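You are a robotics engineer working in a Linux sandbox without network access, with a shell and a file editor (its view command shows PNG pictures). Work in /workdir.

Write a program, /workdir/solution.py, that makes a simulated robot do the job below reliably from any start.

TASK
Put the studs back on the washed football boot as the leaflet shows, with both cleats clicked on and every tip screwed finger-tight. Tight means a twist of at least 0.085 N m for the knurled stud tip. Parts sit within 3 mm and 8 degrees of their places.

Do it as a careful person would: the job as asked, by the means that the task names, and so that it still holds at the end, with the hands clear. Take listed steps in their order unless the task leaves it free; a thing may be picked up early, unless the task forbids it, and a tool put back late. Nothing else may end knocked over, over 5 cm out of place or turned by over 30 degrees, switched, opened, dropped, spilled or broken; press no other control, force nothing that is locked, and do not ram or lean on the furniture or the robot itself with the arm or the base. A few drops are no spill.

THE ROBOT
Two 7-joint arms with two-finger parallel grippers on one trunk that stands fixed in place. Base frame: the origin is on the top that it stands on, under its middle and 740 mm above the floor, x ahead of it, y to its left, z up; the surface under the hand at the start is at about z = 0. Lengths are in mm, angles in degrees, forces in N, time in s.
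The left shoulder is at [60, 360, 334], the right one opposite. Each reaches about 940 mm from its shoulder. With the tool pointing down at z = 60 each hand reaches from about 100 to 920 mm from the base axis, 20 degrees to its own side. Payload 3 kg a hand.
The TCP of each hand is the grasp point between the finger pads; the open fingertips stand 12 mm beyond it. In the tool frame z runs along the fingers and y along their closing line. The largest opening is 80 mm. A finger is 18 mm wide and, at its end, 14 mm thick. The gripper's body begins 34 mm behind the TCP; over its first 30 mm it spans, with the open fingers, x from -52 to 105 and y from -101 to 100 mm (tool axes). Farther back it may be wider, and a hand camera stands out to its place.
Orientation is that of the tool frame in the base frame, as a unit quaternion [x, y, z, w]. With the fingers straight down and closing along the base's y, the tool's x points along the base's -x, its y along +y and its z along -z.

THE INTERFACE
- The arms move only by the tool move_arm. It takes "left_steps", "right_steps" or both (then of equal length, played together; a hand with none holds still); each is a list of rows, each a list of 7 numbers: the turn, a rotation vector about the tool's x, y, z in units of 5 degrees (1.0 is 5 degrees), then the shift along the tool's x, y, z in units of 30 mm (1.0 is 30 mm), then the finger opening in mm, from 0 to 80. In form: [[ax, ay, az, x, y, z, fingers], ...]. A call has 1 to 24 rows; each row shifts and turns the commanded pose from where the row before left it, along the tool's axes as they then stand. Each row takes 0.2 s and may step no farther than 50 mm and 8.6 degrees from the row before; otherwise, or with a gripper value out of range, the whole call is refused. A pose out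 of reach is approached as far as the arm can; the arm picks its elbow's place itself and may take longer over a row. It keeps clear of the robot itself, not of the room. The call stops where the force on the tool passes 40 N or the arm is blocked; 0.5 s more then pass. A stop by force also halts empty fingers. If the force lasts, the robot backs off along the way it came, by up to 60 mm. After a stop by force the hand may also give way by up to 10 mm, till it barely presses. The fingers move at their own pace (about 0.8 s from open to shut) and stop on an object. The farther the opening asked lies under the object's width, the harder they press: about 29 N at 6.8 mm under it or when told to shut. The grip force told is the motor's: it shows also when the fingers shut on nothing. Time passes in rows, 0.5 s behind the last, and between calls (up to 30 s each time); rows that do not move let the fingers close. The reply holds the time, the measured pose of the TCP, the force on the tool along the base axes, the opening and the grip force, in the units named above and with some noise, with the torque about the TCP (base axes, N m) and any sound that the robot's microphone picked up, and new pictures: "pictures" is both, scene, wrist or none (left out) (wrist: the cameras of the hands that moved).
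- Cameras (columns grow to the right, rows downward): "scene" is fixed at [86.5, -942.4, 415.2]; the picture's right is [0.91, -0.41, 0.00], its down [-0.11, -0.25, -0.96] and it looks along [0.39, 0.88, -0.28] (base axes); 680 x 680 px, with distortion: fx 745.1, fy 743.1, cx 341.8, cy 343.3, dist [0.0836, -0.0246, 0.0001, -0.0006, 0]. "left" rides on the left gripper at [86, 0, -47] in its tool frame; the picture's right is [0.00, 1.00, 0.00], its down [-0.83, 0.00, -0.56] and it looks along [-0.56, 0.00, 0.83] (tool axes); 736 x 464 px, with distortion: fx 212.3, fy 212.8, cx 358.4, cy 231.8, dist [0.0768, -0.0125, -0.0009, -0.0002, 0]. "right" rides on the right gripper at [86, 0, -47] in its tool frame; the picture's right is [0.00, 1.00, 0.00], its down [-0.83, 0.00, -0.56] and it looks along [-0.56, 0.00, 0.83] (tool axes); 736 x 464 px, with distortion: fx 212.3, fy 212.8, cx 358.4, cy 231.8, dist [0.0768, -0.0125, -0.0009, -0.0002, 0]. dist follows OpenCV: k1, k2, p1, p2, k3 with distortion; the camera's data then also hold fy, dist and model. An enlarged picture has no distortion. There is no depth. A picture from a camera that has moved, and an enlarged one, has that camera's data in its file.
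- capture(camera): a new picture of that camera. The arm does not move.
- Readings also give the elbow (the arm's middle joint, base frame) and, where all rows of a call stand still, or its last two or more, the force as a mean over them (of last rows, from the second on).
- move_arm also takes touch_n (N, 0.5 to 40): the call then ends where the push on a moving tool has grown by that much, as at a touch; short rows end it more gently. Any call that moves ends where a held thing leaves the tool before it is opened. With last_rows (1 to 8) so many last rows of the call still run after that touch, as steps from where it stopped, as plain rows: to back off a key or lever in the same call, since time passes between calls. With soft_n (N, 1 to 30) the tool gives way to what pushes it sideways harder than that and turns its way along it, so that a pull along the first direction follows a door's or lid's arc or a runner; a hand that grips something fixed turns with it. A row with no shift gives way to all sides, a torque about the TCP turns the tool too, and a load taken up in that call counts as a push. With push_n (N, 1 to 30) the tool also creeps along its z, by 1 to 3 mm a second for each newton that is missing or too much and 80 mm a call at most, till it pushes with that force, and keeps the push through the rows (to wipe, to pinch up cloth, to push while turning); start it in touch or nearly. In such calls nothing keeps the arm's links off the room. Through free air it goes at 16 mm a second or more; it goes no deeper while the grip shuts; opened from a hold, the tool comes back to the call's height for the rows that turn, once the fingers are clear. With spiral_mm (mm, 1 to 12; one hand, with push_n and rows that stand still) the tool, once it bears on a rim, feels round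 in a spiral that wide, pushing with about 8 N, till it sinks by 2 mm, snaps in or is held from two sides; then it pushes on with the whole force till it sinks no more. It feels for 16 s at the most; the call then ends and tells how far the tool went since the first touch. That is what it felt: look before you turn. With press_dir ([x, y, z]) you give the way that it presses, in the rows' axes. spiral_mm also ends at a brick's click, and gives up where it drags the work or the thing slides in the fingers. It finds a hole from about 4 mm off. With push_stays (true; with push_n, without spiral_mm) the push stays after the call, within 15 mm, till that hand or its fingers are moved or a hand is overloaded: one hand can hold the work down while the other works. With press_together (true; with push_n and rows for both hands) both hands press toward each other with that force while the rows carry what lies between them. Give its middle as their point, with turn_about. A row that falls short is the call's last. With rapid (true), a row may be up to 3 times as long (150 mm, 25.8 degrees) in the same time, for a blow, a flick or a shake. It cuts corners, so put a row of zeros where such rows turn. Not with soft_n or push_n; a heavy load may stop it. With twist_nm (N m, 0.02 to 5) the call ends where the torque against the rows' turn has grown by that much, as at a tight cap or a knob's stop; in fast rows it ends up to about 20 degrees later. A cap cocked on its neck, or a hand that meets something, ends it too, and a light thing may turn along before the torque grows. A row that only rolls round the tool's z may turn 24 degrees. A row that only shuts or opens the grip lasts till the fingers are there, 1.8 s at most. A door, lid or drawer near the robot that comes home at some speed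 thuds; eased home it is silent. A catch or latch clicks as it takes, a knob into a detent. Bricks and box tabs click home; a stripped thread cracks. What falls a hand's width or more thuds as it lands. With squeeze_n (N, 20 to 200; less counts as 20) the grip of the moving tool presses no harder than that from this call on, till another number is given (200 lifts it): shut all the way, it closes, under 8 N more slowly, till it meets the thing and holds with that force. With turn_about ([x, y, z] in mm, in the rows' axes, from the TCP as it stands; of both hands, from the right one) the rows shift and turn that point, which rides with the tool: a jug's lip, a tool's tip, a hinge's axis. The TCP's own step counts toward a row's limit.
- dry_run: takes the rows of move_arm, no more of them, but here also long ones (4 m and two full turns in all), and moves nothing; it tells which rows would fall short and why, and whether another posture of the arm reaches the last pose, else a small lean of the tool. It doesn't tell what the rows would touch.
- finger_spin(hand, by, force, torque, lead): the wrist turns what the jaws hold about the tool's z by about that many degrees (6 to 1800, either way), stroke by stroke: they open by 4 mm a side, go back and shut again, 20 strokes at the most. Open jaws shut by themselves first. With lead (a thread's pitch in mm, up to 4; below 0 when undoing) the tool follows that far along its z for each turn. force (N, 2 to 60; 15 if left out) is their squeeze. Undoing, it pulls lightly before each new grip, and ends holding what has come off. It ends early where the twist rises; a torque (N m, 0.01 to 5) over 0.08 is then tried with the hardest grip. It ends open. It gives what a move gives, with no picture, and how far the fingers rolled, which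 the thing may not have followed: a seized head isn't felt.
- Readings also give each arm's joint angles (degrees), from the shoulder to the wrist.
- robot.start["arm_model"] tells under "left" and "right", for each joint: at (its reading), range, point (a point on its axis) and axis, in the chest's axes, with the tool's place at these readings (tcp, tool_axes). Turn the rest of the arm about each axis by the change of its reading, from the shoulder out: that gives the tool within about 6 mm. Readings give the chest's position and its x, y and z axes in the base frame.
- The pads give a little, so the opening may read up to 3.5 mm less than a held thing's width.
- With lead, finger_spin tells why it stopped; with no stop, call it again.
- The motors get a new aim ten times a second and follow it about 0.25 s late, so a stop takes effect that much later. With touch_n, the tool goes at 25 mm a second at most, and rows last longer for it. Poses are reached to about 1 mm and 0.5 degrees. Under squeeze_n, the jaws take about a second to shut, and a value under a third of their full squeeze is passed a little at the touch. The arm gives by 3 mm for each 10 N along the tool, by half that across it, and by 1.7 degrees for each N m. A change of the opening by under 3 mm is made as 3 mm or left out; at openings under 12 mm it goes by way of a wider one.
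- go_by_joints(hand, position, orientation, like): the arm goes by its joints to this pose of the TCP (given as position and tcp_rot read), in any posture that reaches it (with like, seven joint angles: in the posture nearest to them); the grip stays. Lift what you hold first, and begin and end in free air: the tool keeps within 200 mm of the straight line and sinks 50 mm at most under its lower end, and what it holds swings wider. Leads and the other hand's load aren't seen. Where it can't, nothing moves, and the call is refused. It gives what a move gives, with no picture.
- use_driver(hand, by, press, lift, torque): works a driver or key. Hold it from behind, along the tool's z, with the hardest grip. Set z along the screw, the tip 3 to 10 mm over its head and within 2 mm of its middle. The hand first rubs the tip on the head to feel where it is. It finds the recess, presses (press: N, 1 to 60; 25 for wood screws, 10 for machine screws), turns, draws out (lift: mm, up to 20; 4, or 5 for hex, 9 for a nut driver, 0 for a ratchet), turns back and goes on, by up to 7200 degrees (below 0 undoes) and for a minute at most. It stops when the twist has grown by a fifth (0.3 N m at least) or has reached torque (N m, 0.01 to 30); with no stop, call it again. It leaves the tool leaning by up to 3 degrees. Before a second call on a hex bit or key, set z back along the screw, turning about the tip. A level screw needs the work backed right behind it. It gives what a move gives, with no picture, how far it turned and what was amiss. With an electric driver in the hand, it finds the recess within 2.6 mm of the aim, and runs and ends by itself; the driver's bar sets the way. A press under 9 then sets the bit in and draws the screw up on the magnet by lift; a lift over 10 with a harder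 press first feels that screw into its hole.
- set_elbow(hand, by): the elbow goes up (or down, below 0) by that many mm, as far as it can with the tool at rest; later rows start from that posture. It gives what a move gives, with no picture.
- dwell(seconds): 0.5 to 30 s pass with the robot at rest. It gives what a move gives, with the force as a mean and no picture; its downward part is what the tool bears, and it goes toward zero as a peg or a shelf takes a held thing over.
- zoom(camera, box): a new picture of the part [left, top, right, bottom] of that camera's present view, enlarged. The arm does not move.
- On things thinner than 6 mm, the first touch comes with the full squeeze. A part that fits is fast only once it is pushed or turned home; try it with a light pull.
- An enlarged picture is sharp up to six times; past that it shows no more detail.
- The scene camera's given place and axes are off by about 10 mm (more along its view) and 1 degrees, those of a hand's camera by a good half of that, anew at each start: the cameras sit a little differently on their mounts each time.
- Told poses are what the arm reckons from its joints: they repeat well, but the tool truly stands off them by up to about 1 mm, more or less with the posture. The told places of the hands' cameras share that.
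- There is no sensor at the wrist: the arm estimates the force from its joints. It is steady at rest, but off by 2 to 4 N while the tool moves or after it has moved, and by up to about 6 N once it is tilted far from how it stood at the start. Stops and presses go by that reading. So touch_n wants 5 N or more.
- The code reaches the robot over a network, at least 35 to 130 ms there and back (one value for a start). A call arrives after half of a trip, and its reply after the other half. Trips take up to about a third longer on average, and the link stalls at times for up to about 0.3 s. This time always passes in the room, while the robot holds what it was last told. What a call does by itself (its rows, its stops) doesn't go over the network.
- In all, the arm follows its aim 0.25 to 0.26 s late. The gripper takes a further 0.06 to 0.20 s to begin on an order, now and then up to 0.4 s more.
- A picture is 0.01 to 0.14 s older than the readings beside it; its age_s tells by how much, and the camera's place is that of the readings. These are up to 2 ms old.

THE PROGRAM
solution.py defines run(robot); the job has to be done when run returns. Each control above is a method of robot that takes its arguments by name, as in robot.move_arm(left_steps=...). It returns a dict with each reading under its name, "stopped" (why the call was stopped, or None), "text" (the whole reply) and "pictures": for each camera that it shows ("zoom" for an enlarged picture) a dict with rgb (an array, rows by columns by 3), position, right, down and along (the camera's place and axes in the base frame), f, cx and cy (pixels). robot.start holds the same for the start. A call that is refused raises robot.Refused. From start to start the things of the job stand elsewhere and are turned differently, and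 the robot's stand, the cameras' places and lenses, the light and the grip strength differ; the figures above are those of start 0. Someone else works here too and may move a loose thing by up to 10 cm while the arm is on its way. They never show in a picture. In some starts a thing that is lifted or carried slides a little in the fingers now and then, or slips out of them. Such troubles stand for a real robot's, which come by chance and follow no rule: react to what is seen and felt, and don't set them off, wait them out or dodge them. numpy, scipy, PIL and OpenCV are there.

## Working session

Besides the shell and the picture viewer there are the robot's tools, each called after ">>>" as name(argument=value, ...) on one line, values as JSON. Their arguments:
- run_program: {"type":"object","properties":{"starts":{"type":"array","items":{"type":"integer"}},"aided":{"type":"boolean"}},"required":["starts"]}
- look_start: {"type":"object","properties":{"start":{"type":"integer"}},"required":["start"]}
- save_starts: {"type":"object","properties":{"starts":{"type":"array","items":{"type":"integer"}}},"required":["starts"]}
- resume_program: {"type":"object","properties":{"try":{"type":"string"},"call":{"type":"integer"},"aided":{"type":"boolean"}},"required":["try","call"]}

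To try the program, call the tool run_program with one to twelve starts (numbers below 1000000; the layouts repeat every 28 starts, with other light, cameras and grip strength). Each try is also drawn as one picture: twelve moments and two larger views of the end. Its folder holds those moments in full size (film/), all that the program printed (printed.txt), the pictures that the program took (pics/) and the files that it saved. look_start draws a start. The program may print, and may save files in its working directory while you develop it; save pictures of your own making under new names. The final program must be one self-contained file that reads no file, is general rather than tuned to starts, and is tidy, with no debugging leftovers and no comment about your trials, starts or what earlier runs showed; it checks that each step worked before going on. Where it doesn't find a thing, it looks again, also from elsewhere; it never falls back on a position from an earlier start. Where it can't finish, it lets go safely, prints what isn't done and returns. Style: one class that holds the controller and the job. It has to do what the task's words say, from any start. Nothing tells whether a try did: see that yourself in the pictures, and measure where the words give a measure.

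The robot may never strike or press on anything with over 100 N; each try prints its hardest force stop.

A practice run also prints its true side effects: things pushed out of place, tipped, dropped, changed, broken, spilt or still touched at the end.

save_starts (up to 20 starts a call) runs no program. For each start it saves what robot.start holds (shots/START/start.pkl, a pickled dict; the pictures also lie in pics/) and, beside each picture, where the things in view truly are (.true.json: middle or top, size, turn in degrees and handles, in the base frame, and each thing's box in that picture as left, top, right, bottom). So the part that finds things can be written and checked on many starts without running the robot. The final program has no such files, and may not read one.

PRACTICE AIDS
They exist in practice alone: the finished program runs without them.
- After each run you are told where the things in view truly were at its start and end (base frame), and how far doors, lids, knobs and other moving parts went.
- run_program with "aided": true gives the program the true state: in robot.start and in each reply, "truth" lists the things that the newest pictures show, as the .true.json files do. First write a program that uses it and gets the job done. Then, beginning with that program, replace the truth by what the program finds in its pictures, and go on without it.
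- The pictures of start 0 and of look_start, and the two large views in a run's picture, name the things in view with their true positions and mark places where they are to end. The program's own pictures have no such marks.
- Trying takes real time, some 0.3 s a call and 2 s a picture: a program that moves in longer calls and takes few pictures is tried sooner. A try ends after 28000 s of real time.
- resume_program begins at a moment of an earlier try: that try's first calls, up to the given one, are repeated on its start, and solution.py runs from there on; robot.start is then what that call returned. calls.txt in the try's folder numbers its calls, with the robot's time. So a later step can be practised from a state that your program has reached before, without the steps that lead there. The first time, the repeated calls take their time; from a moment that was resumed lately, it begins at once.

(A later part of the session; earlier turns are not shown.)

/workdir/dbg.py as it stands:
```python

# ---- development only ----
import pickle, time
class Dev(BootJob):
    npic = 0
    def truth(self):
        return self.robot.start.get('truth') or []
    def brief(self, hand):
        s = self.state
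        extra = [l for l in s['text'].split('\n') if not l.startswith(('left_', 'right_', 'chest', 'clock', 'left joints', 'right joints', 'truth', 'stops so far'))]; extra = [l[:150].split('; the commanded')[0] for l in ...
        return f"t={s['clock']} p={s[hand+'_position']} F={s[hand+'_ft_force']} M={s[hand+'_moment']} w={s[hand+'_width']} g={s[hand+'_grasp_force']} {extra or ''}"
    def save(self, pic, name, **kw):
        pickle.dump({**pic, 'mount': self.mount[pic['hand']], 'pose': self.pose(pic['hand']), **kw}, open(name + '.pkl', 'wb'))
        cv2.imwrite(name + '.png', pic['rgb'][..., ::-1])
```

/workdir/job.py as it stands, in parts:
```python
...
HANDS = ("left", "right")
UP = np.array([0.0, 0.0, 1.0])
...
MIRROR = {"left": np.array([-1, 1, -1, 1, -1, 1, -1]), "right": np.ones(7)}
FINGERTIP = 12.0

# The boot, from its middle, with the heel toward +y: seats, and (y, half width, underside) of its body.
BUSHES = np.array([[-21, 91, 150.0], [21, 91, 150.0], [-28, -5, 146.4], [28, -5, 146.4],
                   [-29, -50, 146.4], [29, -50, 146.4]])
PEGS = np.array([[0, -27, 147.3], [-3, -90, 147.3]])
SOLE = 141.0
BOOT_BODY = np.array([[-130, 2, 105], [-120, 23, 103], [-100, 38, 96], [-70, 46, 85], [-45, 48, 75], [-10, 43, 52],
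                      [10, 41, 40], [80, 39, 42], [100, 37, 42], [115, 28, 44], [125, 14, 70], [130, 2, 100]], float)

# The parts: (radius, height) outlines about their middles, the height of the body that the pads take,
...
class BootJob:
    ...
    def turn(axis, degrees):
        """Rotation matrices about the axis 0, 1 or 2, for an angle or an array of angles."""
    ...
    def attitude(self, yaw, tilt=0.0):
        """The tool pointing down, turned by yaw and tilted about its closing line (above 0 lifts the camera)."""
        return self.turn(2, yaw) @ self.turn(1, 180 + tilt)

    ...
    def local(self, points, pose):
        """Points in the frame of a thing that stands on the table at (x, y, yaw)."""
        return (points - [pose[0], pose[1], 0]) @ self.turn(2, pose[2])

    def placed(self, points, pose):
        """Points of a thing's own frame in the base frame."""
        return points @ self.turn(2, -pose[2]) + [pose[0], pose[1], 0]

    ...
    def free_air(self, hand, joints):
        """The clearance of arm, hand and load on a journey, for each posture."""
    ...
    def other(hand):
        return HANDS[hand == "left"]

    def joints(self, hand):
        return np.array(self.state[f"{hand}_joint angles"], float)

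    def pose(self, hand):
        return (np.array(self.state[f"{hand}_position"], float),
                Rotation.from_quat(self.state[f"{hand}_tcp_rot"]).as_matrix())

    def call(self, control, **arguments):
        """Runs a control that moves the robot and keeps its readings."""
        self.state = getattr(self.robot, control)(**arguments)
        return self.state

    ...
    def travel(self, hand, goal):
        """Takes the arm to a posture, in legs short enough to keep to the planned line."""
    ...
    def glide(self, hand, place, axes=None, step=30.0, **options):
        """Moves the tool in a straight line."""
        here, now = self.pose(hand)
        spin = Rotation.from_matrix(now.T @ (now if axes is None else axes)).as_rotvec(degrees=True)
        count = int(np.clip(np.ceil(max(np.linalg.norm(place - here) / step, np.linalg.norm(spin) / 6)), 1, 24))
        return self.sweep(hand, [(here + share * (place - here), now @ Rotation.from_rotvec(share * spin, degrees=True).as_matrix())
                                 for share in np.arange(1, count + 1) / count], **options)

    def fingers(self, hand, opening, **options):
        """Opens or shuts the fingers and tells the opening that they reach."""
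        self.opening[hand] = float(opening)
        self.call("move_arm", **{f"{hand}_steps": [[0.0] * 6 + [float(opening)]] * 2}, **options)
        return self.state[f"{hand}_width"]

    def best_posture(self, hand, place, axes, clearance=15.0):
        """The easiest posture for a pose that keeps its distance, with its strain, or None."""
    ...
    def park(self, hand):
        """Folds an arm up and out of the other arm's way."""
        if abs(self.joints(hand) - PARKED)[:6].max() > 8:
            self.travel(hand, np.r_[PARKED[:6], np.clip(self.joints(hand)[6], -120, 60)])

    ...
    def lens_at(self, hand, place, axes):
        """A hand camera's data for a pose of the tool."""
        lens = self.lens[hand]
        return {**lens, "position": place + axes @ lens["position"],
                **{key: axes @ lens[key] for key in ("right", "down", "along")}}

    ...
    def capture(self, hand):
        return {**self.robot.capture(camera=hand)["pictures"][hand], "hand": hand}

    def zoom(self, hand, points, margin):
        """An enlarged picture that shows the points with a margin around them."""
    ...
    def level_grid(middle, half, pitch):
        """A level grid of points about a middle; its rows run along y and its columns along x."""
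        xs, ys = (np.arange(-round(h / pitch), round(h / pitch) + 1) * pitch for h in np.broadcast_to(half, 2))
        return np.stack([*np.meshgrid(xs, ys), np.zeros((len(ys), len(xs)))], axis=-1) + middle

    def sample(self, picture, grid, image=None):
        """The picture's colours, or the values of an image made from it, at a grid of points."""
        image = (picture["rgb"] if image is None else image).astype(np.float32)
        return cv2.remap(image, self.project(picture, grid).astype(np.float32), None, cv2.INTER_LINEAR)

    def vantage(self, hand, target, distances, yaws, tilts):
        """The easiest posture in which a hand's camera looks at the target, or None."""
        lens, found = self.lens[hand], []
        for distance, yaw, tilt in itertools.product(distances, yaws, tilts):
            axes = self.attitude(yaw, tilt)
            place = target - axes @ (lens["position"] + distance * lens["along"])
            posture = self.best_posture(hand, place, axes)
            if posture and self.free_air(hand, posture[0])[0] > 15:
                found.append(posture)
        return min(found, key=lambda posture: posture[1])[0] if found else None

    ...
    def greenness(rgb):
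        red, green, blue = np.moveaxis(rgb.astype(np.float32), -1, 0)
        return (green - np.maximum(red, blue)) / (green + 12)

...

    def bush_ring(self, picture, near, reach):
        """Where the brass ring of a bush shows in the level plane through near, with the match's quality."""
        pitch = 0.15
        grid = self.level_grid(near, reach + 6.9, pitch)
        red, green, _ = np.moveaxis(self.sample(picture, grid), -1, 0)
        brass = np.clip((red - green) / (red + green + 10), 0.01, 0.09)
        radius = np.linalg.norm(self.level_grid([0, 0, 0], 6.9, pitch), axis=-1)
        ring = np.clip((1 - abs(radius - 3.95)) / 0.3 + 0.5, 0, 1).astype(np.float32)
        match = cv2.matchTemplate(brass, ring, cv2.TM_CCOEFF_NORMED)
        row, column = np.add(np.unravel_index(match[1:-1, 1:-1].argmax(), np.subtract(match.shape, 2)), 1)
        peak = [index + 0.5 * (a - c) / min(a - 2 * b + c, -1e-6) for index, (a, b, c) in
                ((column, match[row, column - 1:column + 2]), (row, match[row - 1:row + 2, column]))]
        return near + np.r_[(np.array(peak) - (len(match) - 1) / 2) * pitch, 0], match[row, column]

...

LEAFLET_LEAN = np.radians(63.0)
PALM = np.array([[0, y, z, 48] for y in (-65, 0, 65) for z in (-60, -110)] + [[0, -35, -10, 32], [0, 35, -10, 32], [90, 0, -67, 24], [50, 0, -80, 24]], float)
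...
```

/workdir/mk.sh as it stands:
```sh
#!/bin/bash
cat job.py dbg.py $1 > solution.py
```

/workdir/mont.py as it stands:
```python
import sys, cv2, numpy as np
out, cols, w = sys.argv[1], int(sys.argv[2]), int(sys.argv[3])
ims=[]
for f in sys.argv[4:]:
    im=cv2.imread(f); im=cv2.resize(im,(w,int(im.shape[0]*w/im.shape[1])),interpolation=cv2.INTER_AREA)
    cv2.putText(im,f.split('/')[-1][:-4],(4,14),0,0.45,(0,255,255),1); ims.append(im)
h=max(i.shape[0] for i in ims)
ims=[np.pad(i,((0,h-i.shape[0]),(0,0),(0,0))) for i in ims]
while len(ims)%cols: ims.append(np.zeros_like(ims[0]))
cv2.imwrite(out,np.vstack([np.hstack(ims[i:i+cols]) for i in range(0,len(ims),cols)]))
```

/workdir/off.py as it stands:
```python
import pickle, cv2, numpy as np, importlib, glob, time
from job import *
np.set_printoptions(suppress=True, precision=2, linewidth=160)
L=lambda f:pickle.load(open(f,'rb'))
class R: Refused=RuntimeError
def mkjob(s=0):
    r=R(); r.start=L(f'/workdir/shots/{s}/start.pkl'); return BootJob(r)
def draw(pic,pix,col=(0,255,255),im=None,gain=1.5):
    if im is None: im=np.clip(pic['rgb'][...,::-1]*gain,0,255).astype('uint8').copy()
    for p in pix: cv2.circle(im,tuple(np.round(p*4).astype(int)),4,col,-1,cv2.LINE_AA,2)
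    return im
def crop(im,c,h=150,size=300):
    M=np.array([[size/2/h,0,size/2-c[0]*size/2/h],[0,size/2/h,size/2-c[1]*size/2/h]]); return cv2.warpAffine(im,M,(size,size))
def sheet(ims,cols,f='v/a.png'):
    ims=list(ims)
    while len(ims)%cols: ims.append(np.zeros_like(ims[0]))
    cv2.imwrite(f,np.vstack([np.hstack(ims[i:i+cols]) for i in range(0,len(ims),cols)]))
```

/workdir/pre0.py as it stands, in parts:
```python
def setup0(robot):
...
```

```bash
cd /workdir && tail -2 runs/018_start0/calls.txt | tr '\n' ';'; cat > exp4.py <<'E'
exec(open('/workdir/pre0.py').read())
def run(robot):
    j = setup0(robot); h='left'; j.opening[h]=22
    def tr():
        c = robot.capture(camera=h)
        return [(t['centre'][2], t['yaw']) for t in c.get('truth', []) if ('tip' in t['name'] or 'boot' in t['name'][-4:] or 'orange' in t['name']) and 90 < t['centre'][2]]
    def roll(deg, step, w, **kw):
        n = int(np.ceil(abs(deg)/step))
        return j.call('move_arm', left_steps=[[0,0,deg/n/5,0,0,0,w]]*n, **kw)
    def mom(n=2, s=0.5):
        return np.mean([j.call('dwell', seconds=s)[h+'_moment'][2] for _ in range(n)])
    def grip(w): return j.call('move_arm', left_steps=[[0]*6+[w]], squeeze_n=200)
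    def trial(deg, step):
        grip(0); g=j.state[h+'_grasp_force']; m0=mom(); roll(deg,step,0); m1=j.state[h+'_moment'][2]; m2=mom(); p=j.pose(h)[0]; grip(19); m3=mom()
        print(f'g={g} shut {m0:.3f} rolled {m1:.3f} {m2:.3f} open {m3:.3f} diff {m2-m3:.3f} moved {np.linalg.norm(j.pose(h)[0]-p):.1f}', j.state.get('heard'))
    roll(-200,24,22); print(tr())
    for k in range(5): trial(12,2)
    print(tr())
    for k in range(5): trial(24,12)
    print(tr())
    roll(-60,24,22); grip(0); roll(-120,24,0); grip(19); print(tr())
    for k in range(6): trial(12,2)
    print(tr())
E
./mk.sh exp4.py
```

```text
409 520.4 s dwell;410 521.5 s dwell;
```

>>> resume_program(try="016_start0", call=91, aided=true)

```text
start 0: the program ran to its end; ended at 438 s after 156 calls; force stops 0; side effects: none; picture: runs/019_start0/film.png
truly, at the start (base frame, mm): orange stud collar middle [228.0, 296.0, 21.0], turned -89.0 degrees; orange stud collar middle [229.0, 246.0, 21.0], turned -89.0 degrees; white stud collar middle [230.0, 197.0, 20.0], turned -89.0 degrees; white stud collar middle [231.0, 147.0, 20.0], turned -89.0 degrees; white stud collar middle [278.0, 298.0, 20.0], turned -89.0 degrees; white stud collar middle [279.0, 248.0, 20.0], turned -89.0 degrees; blue cleat middle [423.0, 10.0, 7.0], turned -38.0 degrees; blue cleat middle [212.0, 94.0, 7.0], turned 157.0 degrees; knurled stud tip middle [442.0, -40.0, 8.0], turned 111.0 degrees; knurled stud tip middle [209.0, -88.0, 8.0], turned 74.0 degrees; knurled stud tip middle [293.0, -284.0, 8.0], turned -156.0 degrees; knurled stud tip middle [364.0, 63.0, 8.0], turned -22.0 degrees; knurled stud tip middle [230.0, -172.0, 8.0], turned 124.0 degrees; knurled stud tip middle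 [250.0, -392.0, 8.0], turned 78.0 degrees; boot leaflet middle [644.0, -278.0, 133.0], turned -85.0 degrees
truly, at the end (base frame, mm): orange stud collar middle [228.0, 296.0, 21.0], turned -89.0 degrees; orange stud collar middle [270.0, 38.0, 149.0], turned -160.0 degrees; white stud collar middle [230.0, 197.0, 20.0], turned -89.0 degrees; white stud collar middle [231.0, 147.0, 20.0], turned -89.0 degrees; white stud collar middle [278.0, 298.0, 20.0], turned -89.0 degrees; white stud collar middle [279.0, 248.0, 20.0], turned -89.0 degrees; blue cleat middle [285.0, -143.0, 150.0], turned 111.0 degrees; blue cleat middle [212.0, 94.0, 7.0], turned 157.0 degrees; knurled stud tip middle [270.0, 38.0, 156.0], turned -144.0 degrees; knurled stud tip middle [209.0, -88.0, 8.0], turned 74.0 degrees; knurled stud tip middle [293.0, -284.0, 8.0], turned -156.0 degrees; knurled stud tip middle [364.0, 63.0, 8.0], turned -22.0 degrees; knurled stud tip middle [230.0, -172.0, 8.0], turned 124.0 degrees; knurled stud tip middle [250.0, -392.0, 8.0], turned 78.0 degrees; football boot middle [289.0, -54.0, 96.0], turned -91.0 degrees; peg board middle [254.0, 222.0, 10.0], turned -89.0 degrees
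[(149.0, -157.0), (156.0, -136.0), (96.0, -90.0)]
g=29.0 shut 0.000 rolled 0.070 0.015 open 0.000 diff 0.015 moved 0.1 None
g=28.8 shut 0.000 rolled -0.040 -0.080 open -0.080 diff 0.000 moved 0.0 None
g=28.9 shut -0.085 rolled 0.040 0.030 open -0.015 diff 0.045 moved 0.0 None
g=28.8 shut -0.050 rolled 0.010 -0.050 open -0.055 diff 0.005 moved 0.1 None
g=29.3 shut -0.045 rolled 0.070 0.000 open -0.020 diff 0.020 moved 0.0 None
[(149.0, -159.0), (156.0, -144.0), (96.0, -91.0)]
g=28.7 shut -0.030 rolled 0.110 -0.010 open 0.015 diff -0.025 moved 0.0 None
g=28.6 shut 0.020 rolled -0.030 -0.075 open -0.045 diff -0.030 moved 0.1 None
g=29.3 shut -0.035 rolled 0.030 -0.070 open -0.065 diff -0.005 moved 0.0 None
g=29.4 shut -0.080 rolled 0.030 -0.005 open 0.010 diff -0.015 moved 0.0 None
g=29.1 shut 0.025 rolled 0.030 -0.060 open -0.035 diff -0.025 moved 0.1 None
[(149.0, -158.0), (156.0, -145.0), (96.0, -90.0)]
[(149.0, -157.0), (156.0, -110.0), (96.0, -90.0)]
g=28.8 shut 0.035 rolled -0.020 -0.020 open -0.010 diff -0.010 moved 0.0 None
g=29.4 shut 0.020 rolled 0.100 0.055 open 0.050 diff 0.005 moved 0.1 None
g=28.7 shut 0.055 rolled 0.080 0.005 open -0.005 diff 0.010 moved 0.0 None
g=28.7 shut -0.010 rolled 0.110 0.085 open 0.060 diff 0.025 moved 0.0 None
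g=29.1 shut 0.065 rolled 0.030 0.005 open -0.030 diff 0.035 moved 0.0 None
g=28.9 shut -0.045 rolled 0.000 -0.015 open -0.050 diff 0.035 moved 0.1 None
[(149.0, -160.0), (156.0, -144.0), (96.0, -91.0)]
```

```bash
cd /workdir && cat > exp4.py <<'E'
exec(open('/workdir/pre0.py').read())
def run(robot):
    j = setup0(robot); h='left'; j.opening[h]=22
    def tr():
        c = robot.capture(camera=h)
        return [(t['centre'][2], t['yaw']) for t in c.get('truth', []) if ('tip' in t['name'] or 'boot' in t['name'][-4:] or 'orange' in t['name']) and 90 < t['centre'][2]]
    def roll(deg, step, w, **kw):
        n = int(np.ceil(abs(deg)/step))
        return j.call('move_arm', left_steps=[[0,0,deg/n/5,0,0,0,w]]*n, **kw)
    for force, torque, by in ((15,0.06,60),(15,0.1,60),(30,0.1,60),(60,0.15,60),(60,0.3,60)):
        roll(j.joints(h)[6]-0,24,22)
        j.call('finger_spin', hand=h, by=by, lead=0.8, force=force, torque=torque); print(force, torque, j.brief(h), j.state['stopped'], tr())
    j.glide(h, j.pose(h)[0]+3*UP); j.fingers(h,0,squeeze_n=200); print(j.brief(h))
    for k in range(12):
        j.call('move_arm', left_steps=[[0,0,0,0,0,1/30,0]]); print(j.state[h+'_position'][2], j.state[h+'_ft_force'][2], end=' | ')
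    j.call('move_arm', left_steps=[[0,0,0,0,0,-9/30,0]]); j.fingers(h,22)
E
./mk.sh exp4.py
```

```text
(no output)
```

>>> resume_program(try="016_start0", call=91, aided=true)

```text
start 0: the program ran to its end; ended at 331 s after 33 calls; force stops 0; side effects: none; picture: runs/020_start0/film.png
truly, at the start (base frame, mm): orange stud collar middle [228.0, 296.0, 21.0], turned -89.0 degrees; orange stud collar middle [229.0, 246.0, 21.0], turned -89.0 degrees; white stud collar middle [230.0, 197.0, 20.0], turned -89.0 degrees; white stud collar middle [231.0, 147.0, 20.0], turned -89.0 degrees; white stud collar middle [278.0, 298.0, 20.0], turned -89.0 degrees; white stud collar middle [279.0, 248.0, 20.0], turned -89.0 degrees; blue cleat middle [423.0, 10.0, 7.0], turned -38.0 degrees; blue cleat middle [212.0, 94.0, 7.0], turned 157.0 degrees; knurled stud tip middle [442.0, -40.0, 8.0], turned 111.0 degrees; knurled stud tip middle [209.0, -88.0, 8.0], turned 74.0 degrees; knurled stud tip middle [293.0, -284.0, 8.0], turned -156.0 degrees; knurled stud tip middle [364.0, 63.0, 8.0], turned -22.0 degrees; knurled stud tip middle [230.0, -172.0, 8.0], turned 124.0 degrees; knurled stud tip middle [250.0, -392.0, 8.0], turned 78.0 degrees; boot leaflet middle [644.0, -278.0, 133.0], turned -85.0 degrees
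truly, at the end (base frame, mm): orange stud collar middle [228.0, 296.0, 21.0], turned -89.0 degrees; orange stud collar middle [271.0, 37.0, 149.0], turned -159.0 degrees; white stud collar middle [230.0, 197.0, 20.0], turned -89.0 degrees; white stud collar middle [231.0, 147.0, 20.0], turned -89.0 degrees; white stud collar middle [278.0, 298.0, 20.0], turned -89.0 degrees; white stud collar middle [279.0, 248.0, 20.0], turned -89.0 degrees; blue cleat middle [285.0, -143.0, 150.0], turned 111.0 degrees; blue cleat middle [212.0, 94.0, 7.0], turned 157.0 degrees; knurled stud tip middle [271.0, 38.0, 156.0], turned -145.0 degrees; knurled stud tip middle [209.0, -88.0, 8.0], turned 74.0 degrees; knurled stud tip middle [293.0, -284.0, 8.0], turned -156.0 degrees; knurled stud tip middle [364.0, 63.0, 8.0], turned -22.0 degrees; knurled stud tip middle [230.0, -172.0, 8.0], turned 124.0 degrees; knurled stud tip middle [250.0, -392.0, 8.0], turned 78.0 degrees; football boot middle [290.0, -54.0, 96.0], turned -91.0 degrees; peg board middle [254.0, 222.0, 10.0], turned -89.0 degrees
15 0.06 t=279.7 p=[269.5, 39.2, 166.5] F=[0.4, 1.5, -0.1] M=[-0.05, -0.06, 0.07] w=21.0 g=0.1 ['fingers rolled: 2.0', 'strokes: 2', 'stopped: the twist at the wrist rose to the torque asked for'] the twist at the wrist rose to the torque asked for [(149.0, -157.0), (156.0, -135.0), (96.0, -90.0)]
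15 0.1 t=288.4 p=[269.9, 39.0, 166.5] F=[0.6, 0.3, -0.3] M=[0.08, 0.11, 0.08] w=20.8 g=0.0 ['fingers rolled: 60.0', 'strokes: 1'] None [(149.0, -158.0), (156.0, -137.0), (96.0, -91.0)]
30 0.1 t=300.7 p=[269.8, 39.1, 166.5] F=[-0.1, 0.7, 0.2] M=[-0.02, -0.02, 0.02] w=21.8 g=0.1 ['fingers rolled: 2.0', 'strokes: 2', 'stopped: the twist at the wrist rose to the torque asked for'] the twist at the wrist rose to the torque asked for [(149.0, -157.0), (156.0, -141.0), (96.0, -90.0)]
60 0.15 t=309.5 p=[270.6, 39.5, 166.7] F=[0.4, 0.7, 1.1] M=[0.0, -0.15, -0.08] w=20.8 g=0.1 ['fingers rolled: 60.0', 'strokes: 1'] None [(149.0, -159.0), (156.0, -144.0), (96.0, -91.0)]
60 0.3 t=317.1 p=[270.9, 39.6, 166.7] F=[-0.2, -0.2, 0.0] M=[0.23, -0.13, 0.01] w=20.8 g=0.0 ['fingers rolled: 60.0', 'strokes: 1'] None [(149.0, -159.0), (156.0, -145.0), (96.0, -91.0)]
t=319.2 p=[270.9, 39.5, 169.1] F=[-0.1, -0.2, -0.1] M=[0.07, -0.11, -0.06] w=12.4 g=29.2 
169.1 0.0 | 169.1 2.8 | 169.1 5.4 | 169.0 8.0 | 169.0 10.4 | 169.0 13.4 | 168.9 15.9 | 168.7 18.6 | 168.6 20.5 | 168.5 23.2 | 168.5 25.9 | 168.4 28.6 |
```

```bash
cd /workdir
python - <<'E'
import json,glob,numpy as np
rows=[]
for s in range(28):
    th={}
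    for f in glob.glob(f'shots/{s}/pics/*.true.json'):
        for t in json.load(open(f))['things']: th[(t['name'],tuple(t['centre']))]=t
    th=list(th.values())
    b=[t for t in th if t['name']=='football boot']
    n=lambda k:[t for t in th if k in t['name']]
    f=lambda k:[(int(t['centre'][0]),int(t['centre'][1]),int(t['yaw'])) for t in n(k)]
    P=np.array([t['centre'] for t in n('tip')+n('cleat')+n('collar')])
    print(s,f('football'),'leaf',f('leaflet'),'peg',f('peg'),'blk',f('block'),len(n('tip')),len(n('cleat')),len(n('collar')),'x',P[:,0].min(),P[:,0].max(),'y',P[:,1].min(),P[:,1].max())
E
python mont.py v/a.png 5 320 $(for s in 1 2 3 4 5 6 7 8 9 10 11 12 13 14 15 16 17 18 19 20; do ls shots/$s/pics/*right*.png | head -1; done)
```

```text
0 [] leaf [(644, -278, -85)] peg [] blk [] 6 2 6 x 209.0 442.0 y -392.0 298.0
1 [(240, 50, -90)] leaf [(532, -119, -74)] peg [] blk [] 6 1 6 x 149.0 421.0 y -315.0 419.0
2 [] leaf [(513, -442, -89)] peg [(353, 208, -110)] blk [] 5 2 6 x 201.0 434.0 y -468.0 288.0
3 [(290, -50, -90)] leaf [(627, -247, -94)] peg [] blk [] 6 2 6 x 191.0 422.0 y -412.0 384.0
4 [(290, 50, -90)] leaf [(595, -166, -94)] peg [] blk [] 6 2 6 x 210.0 426.0 y -317.0 413.0
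5 [] leaf [(589, -287, -91)] peg [] blk [] 6 1 6 x 153.0 391.0 y -395.0 260.0
6 [(240, -200, -90)] leaf [] peg [(383, -8, -89)] blk [] 6 2 6 x 148.0 408.0 y -579.0 161.0
7 [] leaf [(583, -150, -88)] peg [] blk [] 6 2 2 x 209.0 419.0 y -307.0 380.0
8 [(290, 0, -90)] leaf [(637, -238, -90)] peg [] blk [] 6 2 6 x 189.0 473.0 y -354.0 305.0
9 [(290, 50, -90)] leaf [] peg [] blk [] 6 2 6 x 200.0 448.0 y -338.0 350.0
10 [(290, 150, -90)] leaf [(528, -95, -86)] peg [] blk [] 6 2 6 x 219.0 411.0 y -243.0 537.0
11 [(290, -50, -90)] leaf [(542, -401, -96)] peg [] blk [] 6 2 6 x 208.0 400.0 y -438.0 310.0
12 [(240, 100, -90)] leaf [(587, -119, -93)] peg [] blk [] 6 2 6 x 162.0 423.0 y -290.0 448.0
13 [(290, -50, -90)] leaf [(577, -222, -84)] peg [] blk [(354, -288, -72)] 6 1 3 x 224.0 443.0 y -335.0 268.0
14 [(290, -150, -90)] leaf [(566, -318, -89)] peg [] blk [(355, -335, -80)] 5 2 6 x 210.0 420.0 y -522.0 212.0
15 [(290, -50, -90)] leaf [(653, -259, -89)] peg [] blk [] 4 2 6 x 232.0 412.0 y -447.0 356.0
16 [(290, 50, -90)] leaf [(624, -182, -86)] peg [] blk [] 6 2 6 x 216.0 468.0 y -277.0 330.0
17 [(290, -50, -90)] leaf [(620, -238, -103)] peg [] blk [(353, -342, -111)] 5 2 6 x 219.0 429.0 y -413.0 323.0
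18 [(290, -50, -90)] leaf [(581, -274, -82)] peg [] blk [] 6 2 6 x 136.0 444.0 y -301.0 276.0
19 [(290, 50, -90)] leaf [(542, -258, -79)] peg [] blk [] 6 2 6 x 203.0 419.0 y -319.0 385.0
20 [(290, 0, -90)] leaf [(637, -238, -89)] peg [] blk [(304, -209, -80)] 3 1 2 x 233.0 423.0 y -225.0 318.0
21 [(290, 150, -90)] leaf [(541, -180, -86)] peg [(407, 332, -88)] blk [] 2 1 6 x 380.0 431.0 y 113.0 517.0
22 [(290, -50, -90)] leaf [(629, -248, -99)] peg [] blk [] 5 1 6 x 263.0 416.0 y -390.0 336.0
23 [(240, -100, -90)] leaf [(514, -338, -96)] peg [] blk [] 3 2 5 x 177.0 388.0 y -441.0 299.0
24 [] leaf [(510, -399, -83)] peg [(303, 197, -96)] blk [] 6 2 6 x 213.0 439.0 y -256.0 274.0
25 [] leaf [(511, -423, -92)] peg [] blk [] 2 2 6 x 118.0 344.0 y -162.0 250.0
26 [(190, 0, -90)] leaf [(511, -215, -97)] peg [] blk [] 6 2 6 x 120.0 354.0 y -382.0 352.0
27 [(290, -50, -90)] leaf [(593, -263, -96)] peg [] blk [] 6 2 6 x 180.0 424.0 y -317.0 327.0
```

View /workdir/v/a.png

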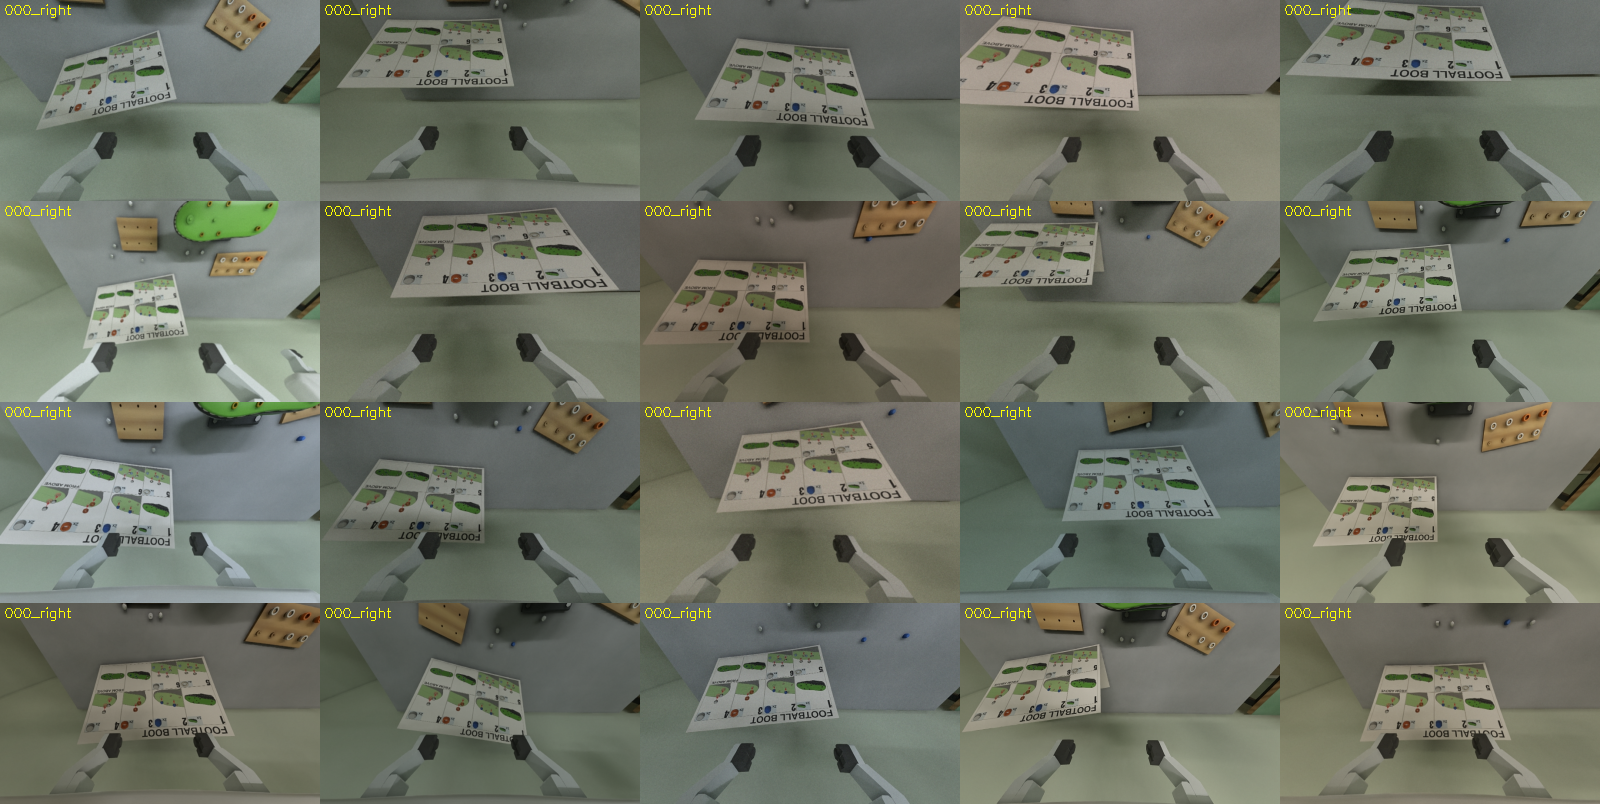

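```bash
cd /workdir && cat > t2.py <<'E'
from off import *
import json
def leaf(s):
    for f in glob.glob(f'shots/{s}/pics/*.true.json'):
        for t in json.load(open(f))['things']:
            if 'leaflet' in t['name']:
                yaw=t['yaw']+90; return np.array([t['centre'][0]-96.5*np.cos(np.radians(yaw)),t['centre'][1]-96.5*np.sin(np.radians(yaw)),yaw])
if __name__=='__main__':
  ims=[]
  for s in (12,13,17,19):
    j=mkjob(s); pic={**j.state['pictures']['right'],'hand':'right'}
    u,v=np.meshgrid(np.arange(-230,230,1.),np.arange(320,-20,-1.))
    P=j.placed(np.stack([v*np.cos(LEAFLET_LEAN),-u,v*np.sin(LEAFLET_LEAN)],-1),leaf(s))
    im=j.sample(pic,P); im=np.clip(im*200/np.median(im.reshape(-1,3),0),0,255)
    g=(j.greenness(im)>0.12).astype('uint8'); n,l,st,c=cv2.connectedComponentsWithStats(cv2.morphologyEx(g,cv2.MORPH_CLOSE,np.ones((3,3))))
    print(s,[(int(c[k][0]-230),int(320-c[k][1]),st[k][4]) for k in range(1,n) if st[k][4]>400])
    ims.append(im[...,::-1].astype('uint8'))
  sheet(ims,2)
E
python t2.py
```

```text
12 [(-153, 195, np.int32(1900)), (51, 66, np.int32(1916)), (152, 58, np.int32(2152))]
13 [(-144, 203, np.int32(1940)), (-53, 186, np.int32(2540)), (68, 173, np.int32(2135)), (175, 165, np.int32(1747)), (50, 67, np.int32(2115)), (-189, 64, np.int32(744)), (-91, 56, np.int32(741)), (152, 56, np.int32(2386)), (-138, 41, np.int32(1765)), (-62, 36, np.int32(468)), (-24, 27, np.int32(1197))]
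17 [(-139, 201, np.int32(1889)), (-48, 187, np.int32(1822)), (77, 178, np.int32(1424)), (175, 173, np.int32(1298)), (53, 78, np.int32(1947)), (152, 71, np.int32(2112)), (-82, 64, np.int32(459)), (-117, 46, np.int32(624)), (-17, 40, np.int32(772))]
19 [(-153, 211, np.int32(1782)), (59, 186, np.int32(1311)), (155, 180, np.int32(1274)), (44, 85, np.int32(1882)), (140, 77, np.int32(2131)), (-24, 48, np.int32(817))]
```

View /workdir/v/a.png

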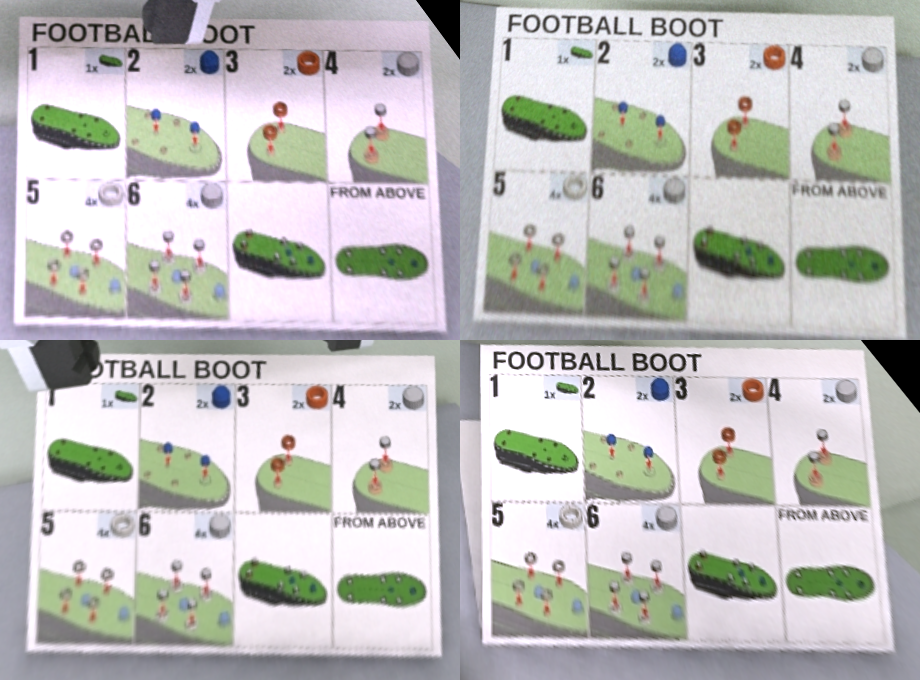

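```bash
cd /workdir && python - <<'E'
s=open('job.py').read()
# constants to the top
tail=s[s.index("LEAFLET_LEAN = "):s.index("def run(robot):")]
s=s.replace(tail,"")
s=s.replace("FINGERTIP = 12.0\n",'''FINGERTIP = 12.0
PARKED = np.array([-35.0, -35, 0, 115, 0, 100, -30])
# Balls (x, y, z, radius) that enclose a hand with its camera, in the tool frame.
PALM = np.array([[0, y, z, 48] for y in (-65, 0, 65) for z in (-60, -110)]
                + [[0, -35, -10, 32], [0, 35, -10, 32], [90, 0, -67, 24], [50, 0, -80, 24]], float)

# The leaflet: the lean of its face, and its three dark green boots as (across, up the face) from its foot's middle.
LEAFLET_LEAN = np.radians(63.0)
DRAWINGS = np.array([[150, 205], [-50, 75], [-150, 67]])
''')
old=s[s.index("    def vantage(self"):s.index("    def bush_ring(self")]
new='''    def vantage(self, hand, target, distances, yaws, tilts, raised=0.0):
        """The easiest posture, or None, in which the target shows so many degrees over the picture's middle."""
        lens, found = self.lens[hand], []
        sight = self.turn(1, raised) @ lens["along"]
        for distance, yaw, tilt in itertools.product(distances, yaws, tilts):
            axes = self.attitude(yaw, tilt)
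            posture = self.best_posture(hand, target - axes @ (lens["position"] + distance * sight), axes)
            if posture and self.free_air(hand, posture[0])[0] > 15:
                found.append(posture)
        return min(found, key=lambda posture: posture[1])[0] if found else None

    def look_down(self, hand, target, heights):
        """Brings a hand's camera about straight over the target, and tells whether it could."""
        self.park(self.other(hand))
        posture = self.vantage(hand, target, heights, (0, 180, -25, 25, 155, 205), (14, 22), raised=15)
        if posture is not None:
            self.travel(hand, posture)
            self.call("dwell", seconds=0.5)
        return posture is not None

    # ------------------------------------------------------------------ the boot and the leaflet

    @staticmethod
    def greenness(rgb):
        red, green, blue = np.moveaxis(rgb.astype(np.float32), -1, 0)
        return (green - np.maximum(red, blue)) / (green + 12)

    def green_patches(self, picture, level):
        """The (x, y) points of each strongly green patch, as if it lay on this level."""
        grid = self.level_grid([400, 0, level], (400, 700), 2.0)
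        green = (self.greenness(self.sample(picture, grid)) > 0.2).astype(np.uint8)
        count, labels = cv2.connectedComponents(cv2.morphologyEx(green, cv2.MORPH_OPEN, np.ones((3, 3))))
        return [grid[labels == label][:, :2] for label in range(1, count)]

    def spot_boot(self, picture):
        """The boot's (x, y, yaw) from the green patch of its sole, or None."""
        for points in self.green_patches(picture, SOLE):
            (x, y), size, turned = cv2.minAreaRect(points.astype(np.float32))
            if 220 < max(size) < 290 and 70 < min(size) < 115 and 4 * len(points) > 0.6 * size[0] * size[1]:
                yaw = turned - 90 * (size[0] > size[1])
                along = self.local(np.c_[points, np.zeros(len(points))], (x, y, yaw))[:, 1]
                toe_ahead = ((along > 20) & (along < 80)).sum() > ((along < -20) & (along > -80)).sum()
                return np.array([x, y, (yaw + 180 * toe_ahead + 180) % 360 - 180])
        return None

    def spot_leaflet(self, picture):
        """The leaflet's (x, y, yaw) from the boots that are printed on it, or None."""
        model = DRAWINGS[:, 1] * np.cos(LEAFLET_LEAN) + 1j * DRAWINGS[:, 0]
        options = [[points.mean(0) @ [1, 1j] for points in self.green_patches(picture, level) if 100 < len(points) < 2500]
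                   for level in DRAWINGS[:, 1] * np.sin(LEAFLET_LEAN)]
        best, least = None, 16.0
        for seen in map(np.array, itertools.product(*options)):
            spin = np.exp(1j * np.angle(np.vdot(model - model.mean(), seen)))
            foot = (seen - spin * model).mean()
            miss = abs(seen - spin * model - foot).max()
            if miss < least:
                best, least = np.array([foot.real, foot.imag, np.angle(spin, deg=True)]), miss
        return best

'''
s=s.replace(old,new)
s=s.rstrip()
s=s.replace("\n\n\ndef run(robot):","\n\n\ndef run(robot):")
open('job.py','w').write(s+"\n")
E
tail -12 job.py; cat > t3.py <<'E'
from t2 import *
for s in range(28):
    j=mkjob(s); pic={**j.state['pictures']['right'],'hand':'right'}
    r=j.spot_leaflet(pic); t=leaf(s)
    print(s, None if r is None or t is None else (r-t).round(0), end='; ')
E
python t3.py
```

```text
        return place

    @staticmethod
    def underside(part):
        """The height of a part's lowest point."""
        radius, level = SHAPES[part["kind"]]["profile"].T
        upright = part["axis"][2]
        return part["at"][2] + (level * upright - radius * np.sqrt(max(1 - upright ** 2, 0))).min()


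def run(robot):
    BootJob(robot).run()
0 [-3. -6. -0.]; 1 [-4. -3. -0.]; 2 [ 4. -0.  1.]; 3 [-4. 11.  0.]; 4 None; 5 None; 6 None; 7 None; 8 [-6.  9.  1.]; 9 None; 10 [  7. -12.   2.]; 11 [1. 1. 2.]; 12 [-7.  3.  1.]; 13 None; 14 [176.  79. 179.]; 15 [-1.  4.  2.]; 16 [-4. -6.  2.]; 17 [-0. -7.  1.]; 18 [ 3. -4. -0.]; 19 None; 20 [-0. -2.  2.]; 21 None; 22 [ 1. -7.  1.]; 23 None; 24 None; 25 None; 26 [13.  9. -0.]; 27 [ 2. -6.  1.]; 
```

```bash
cd /workdir && sed -i 's/            if miss < least:/            if miss < least and spin.real > 0.5:/' job.py && cat > exp5.py <<'E'
def run(robot):
    np.set_printoptions(suppress=True, precision=1)
    j = Dev(robot); T={}
    def note(r):
        for t in r.get('truth') or []: T[(t['name'], tuple(t['centre']))]=t
    note(robot.start); t0=time.time()
    j.park('left')
    j.travel('right', j.vantage('right', np.array([330.,-60,0]), (480, 520), (0,180,-30,30,150,210), (20,28)))
    j.call('dwell', seconds=.5)
    r=robot.capture(camera='right'); note(r); pic={**r['pictures']['right'],'hand':'right'}; out=[('over',pic,j.state)]
    j.boot=j.spot_boot(pic); j.leaflet=j.spot_leaflet(pic); print(j.boot, j.leaflet, j.joints('right'))
    for sy in (-1,1):
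        for sx in (-1,1):
            c=np.array([j.boot[0]+sx*120, j.boot[1]+sy*230, 0])
            hs=sorted(HANDS, key=lambda h: abs(np.linalg.norm((c-j.shoulder[h])[:2])-480))
            h=next((h for h in hs if j.look_down(h, c, (400,440))), None)
            print(sx,sy,h, h and j.joints(h), h and j.lens_at(h,*j.pose(h))['position'])
            if h is None: continue
            r=robot.capture(camera=h); note(r); out.append(('wide',{**r['pictures'][h],'hand':h},j.state))
            for ty in (130,390):
                m=np.array([j.boot[0]+sx*(115 if sx<0 else 135), j.boot[1]+sy*ty, 0])
                out.append(('tile',j.zoom(h, m+np.array([[-1,-1,0],[1,1,0],[1,-1,0],[-1,1,0]])*[100 if sx<0 else 120,130,0], 10),j.state))
    pickle.dump(dict(views=out,truth=list(T.values()),boot=j.boot,leaflet=j.leaflet,start=robot.start),open('survey.pkl','wb'))
    print(round(time.time()-t0))
E
./mk.sh exp5.py
```

```text
(no output)
```

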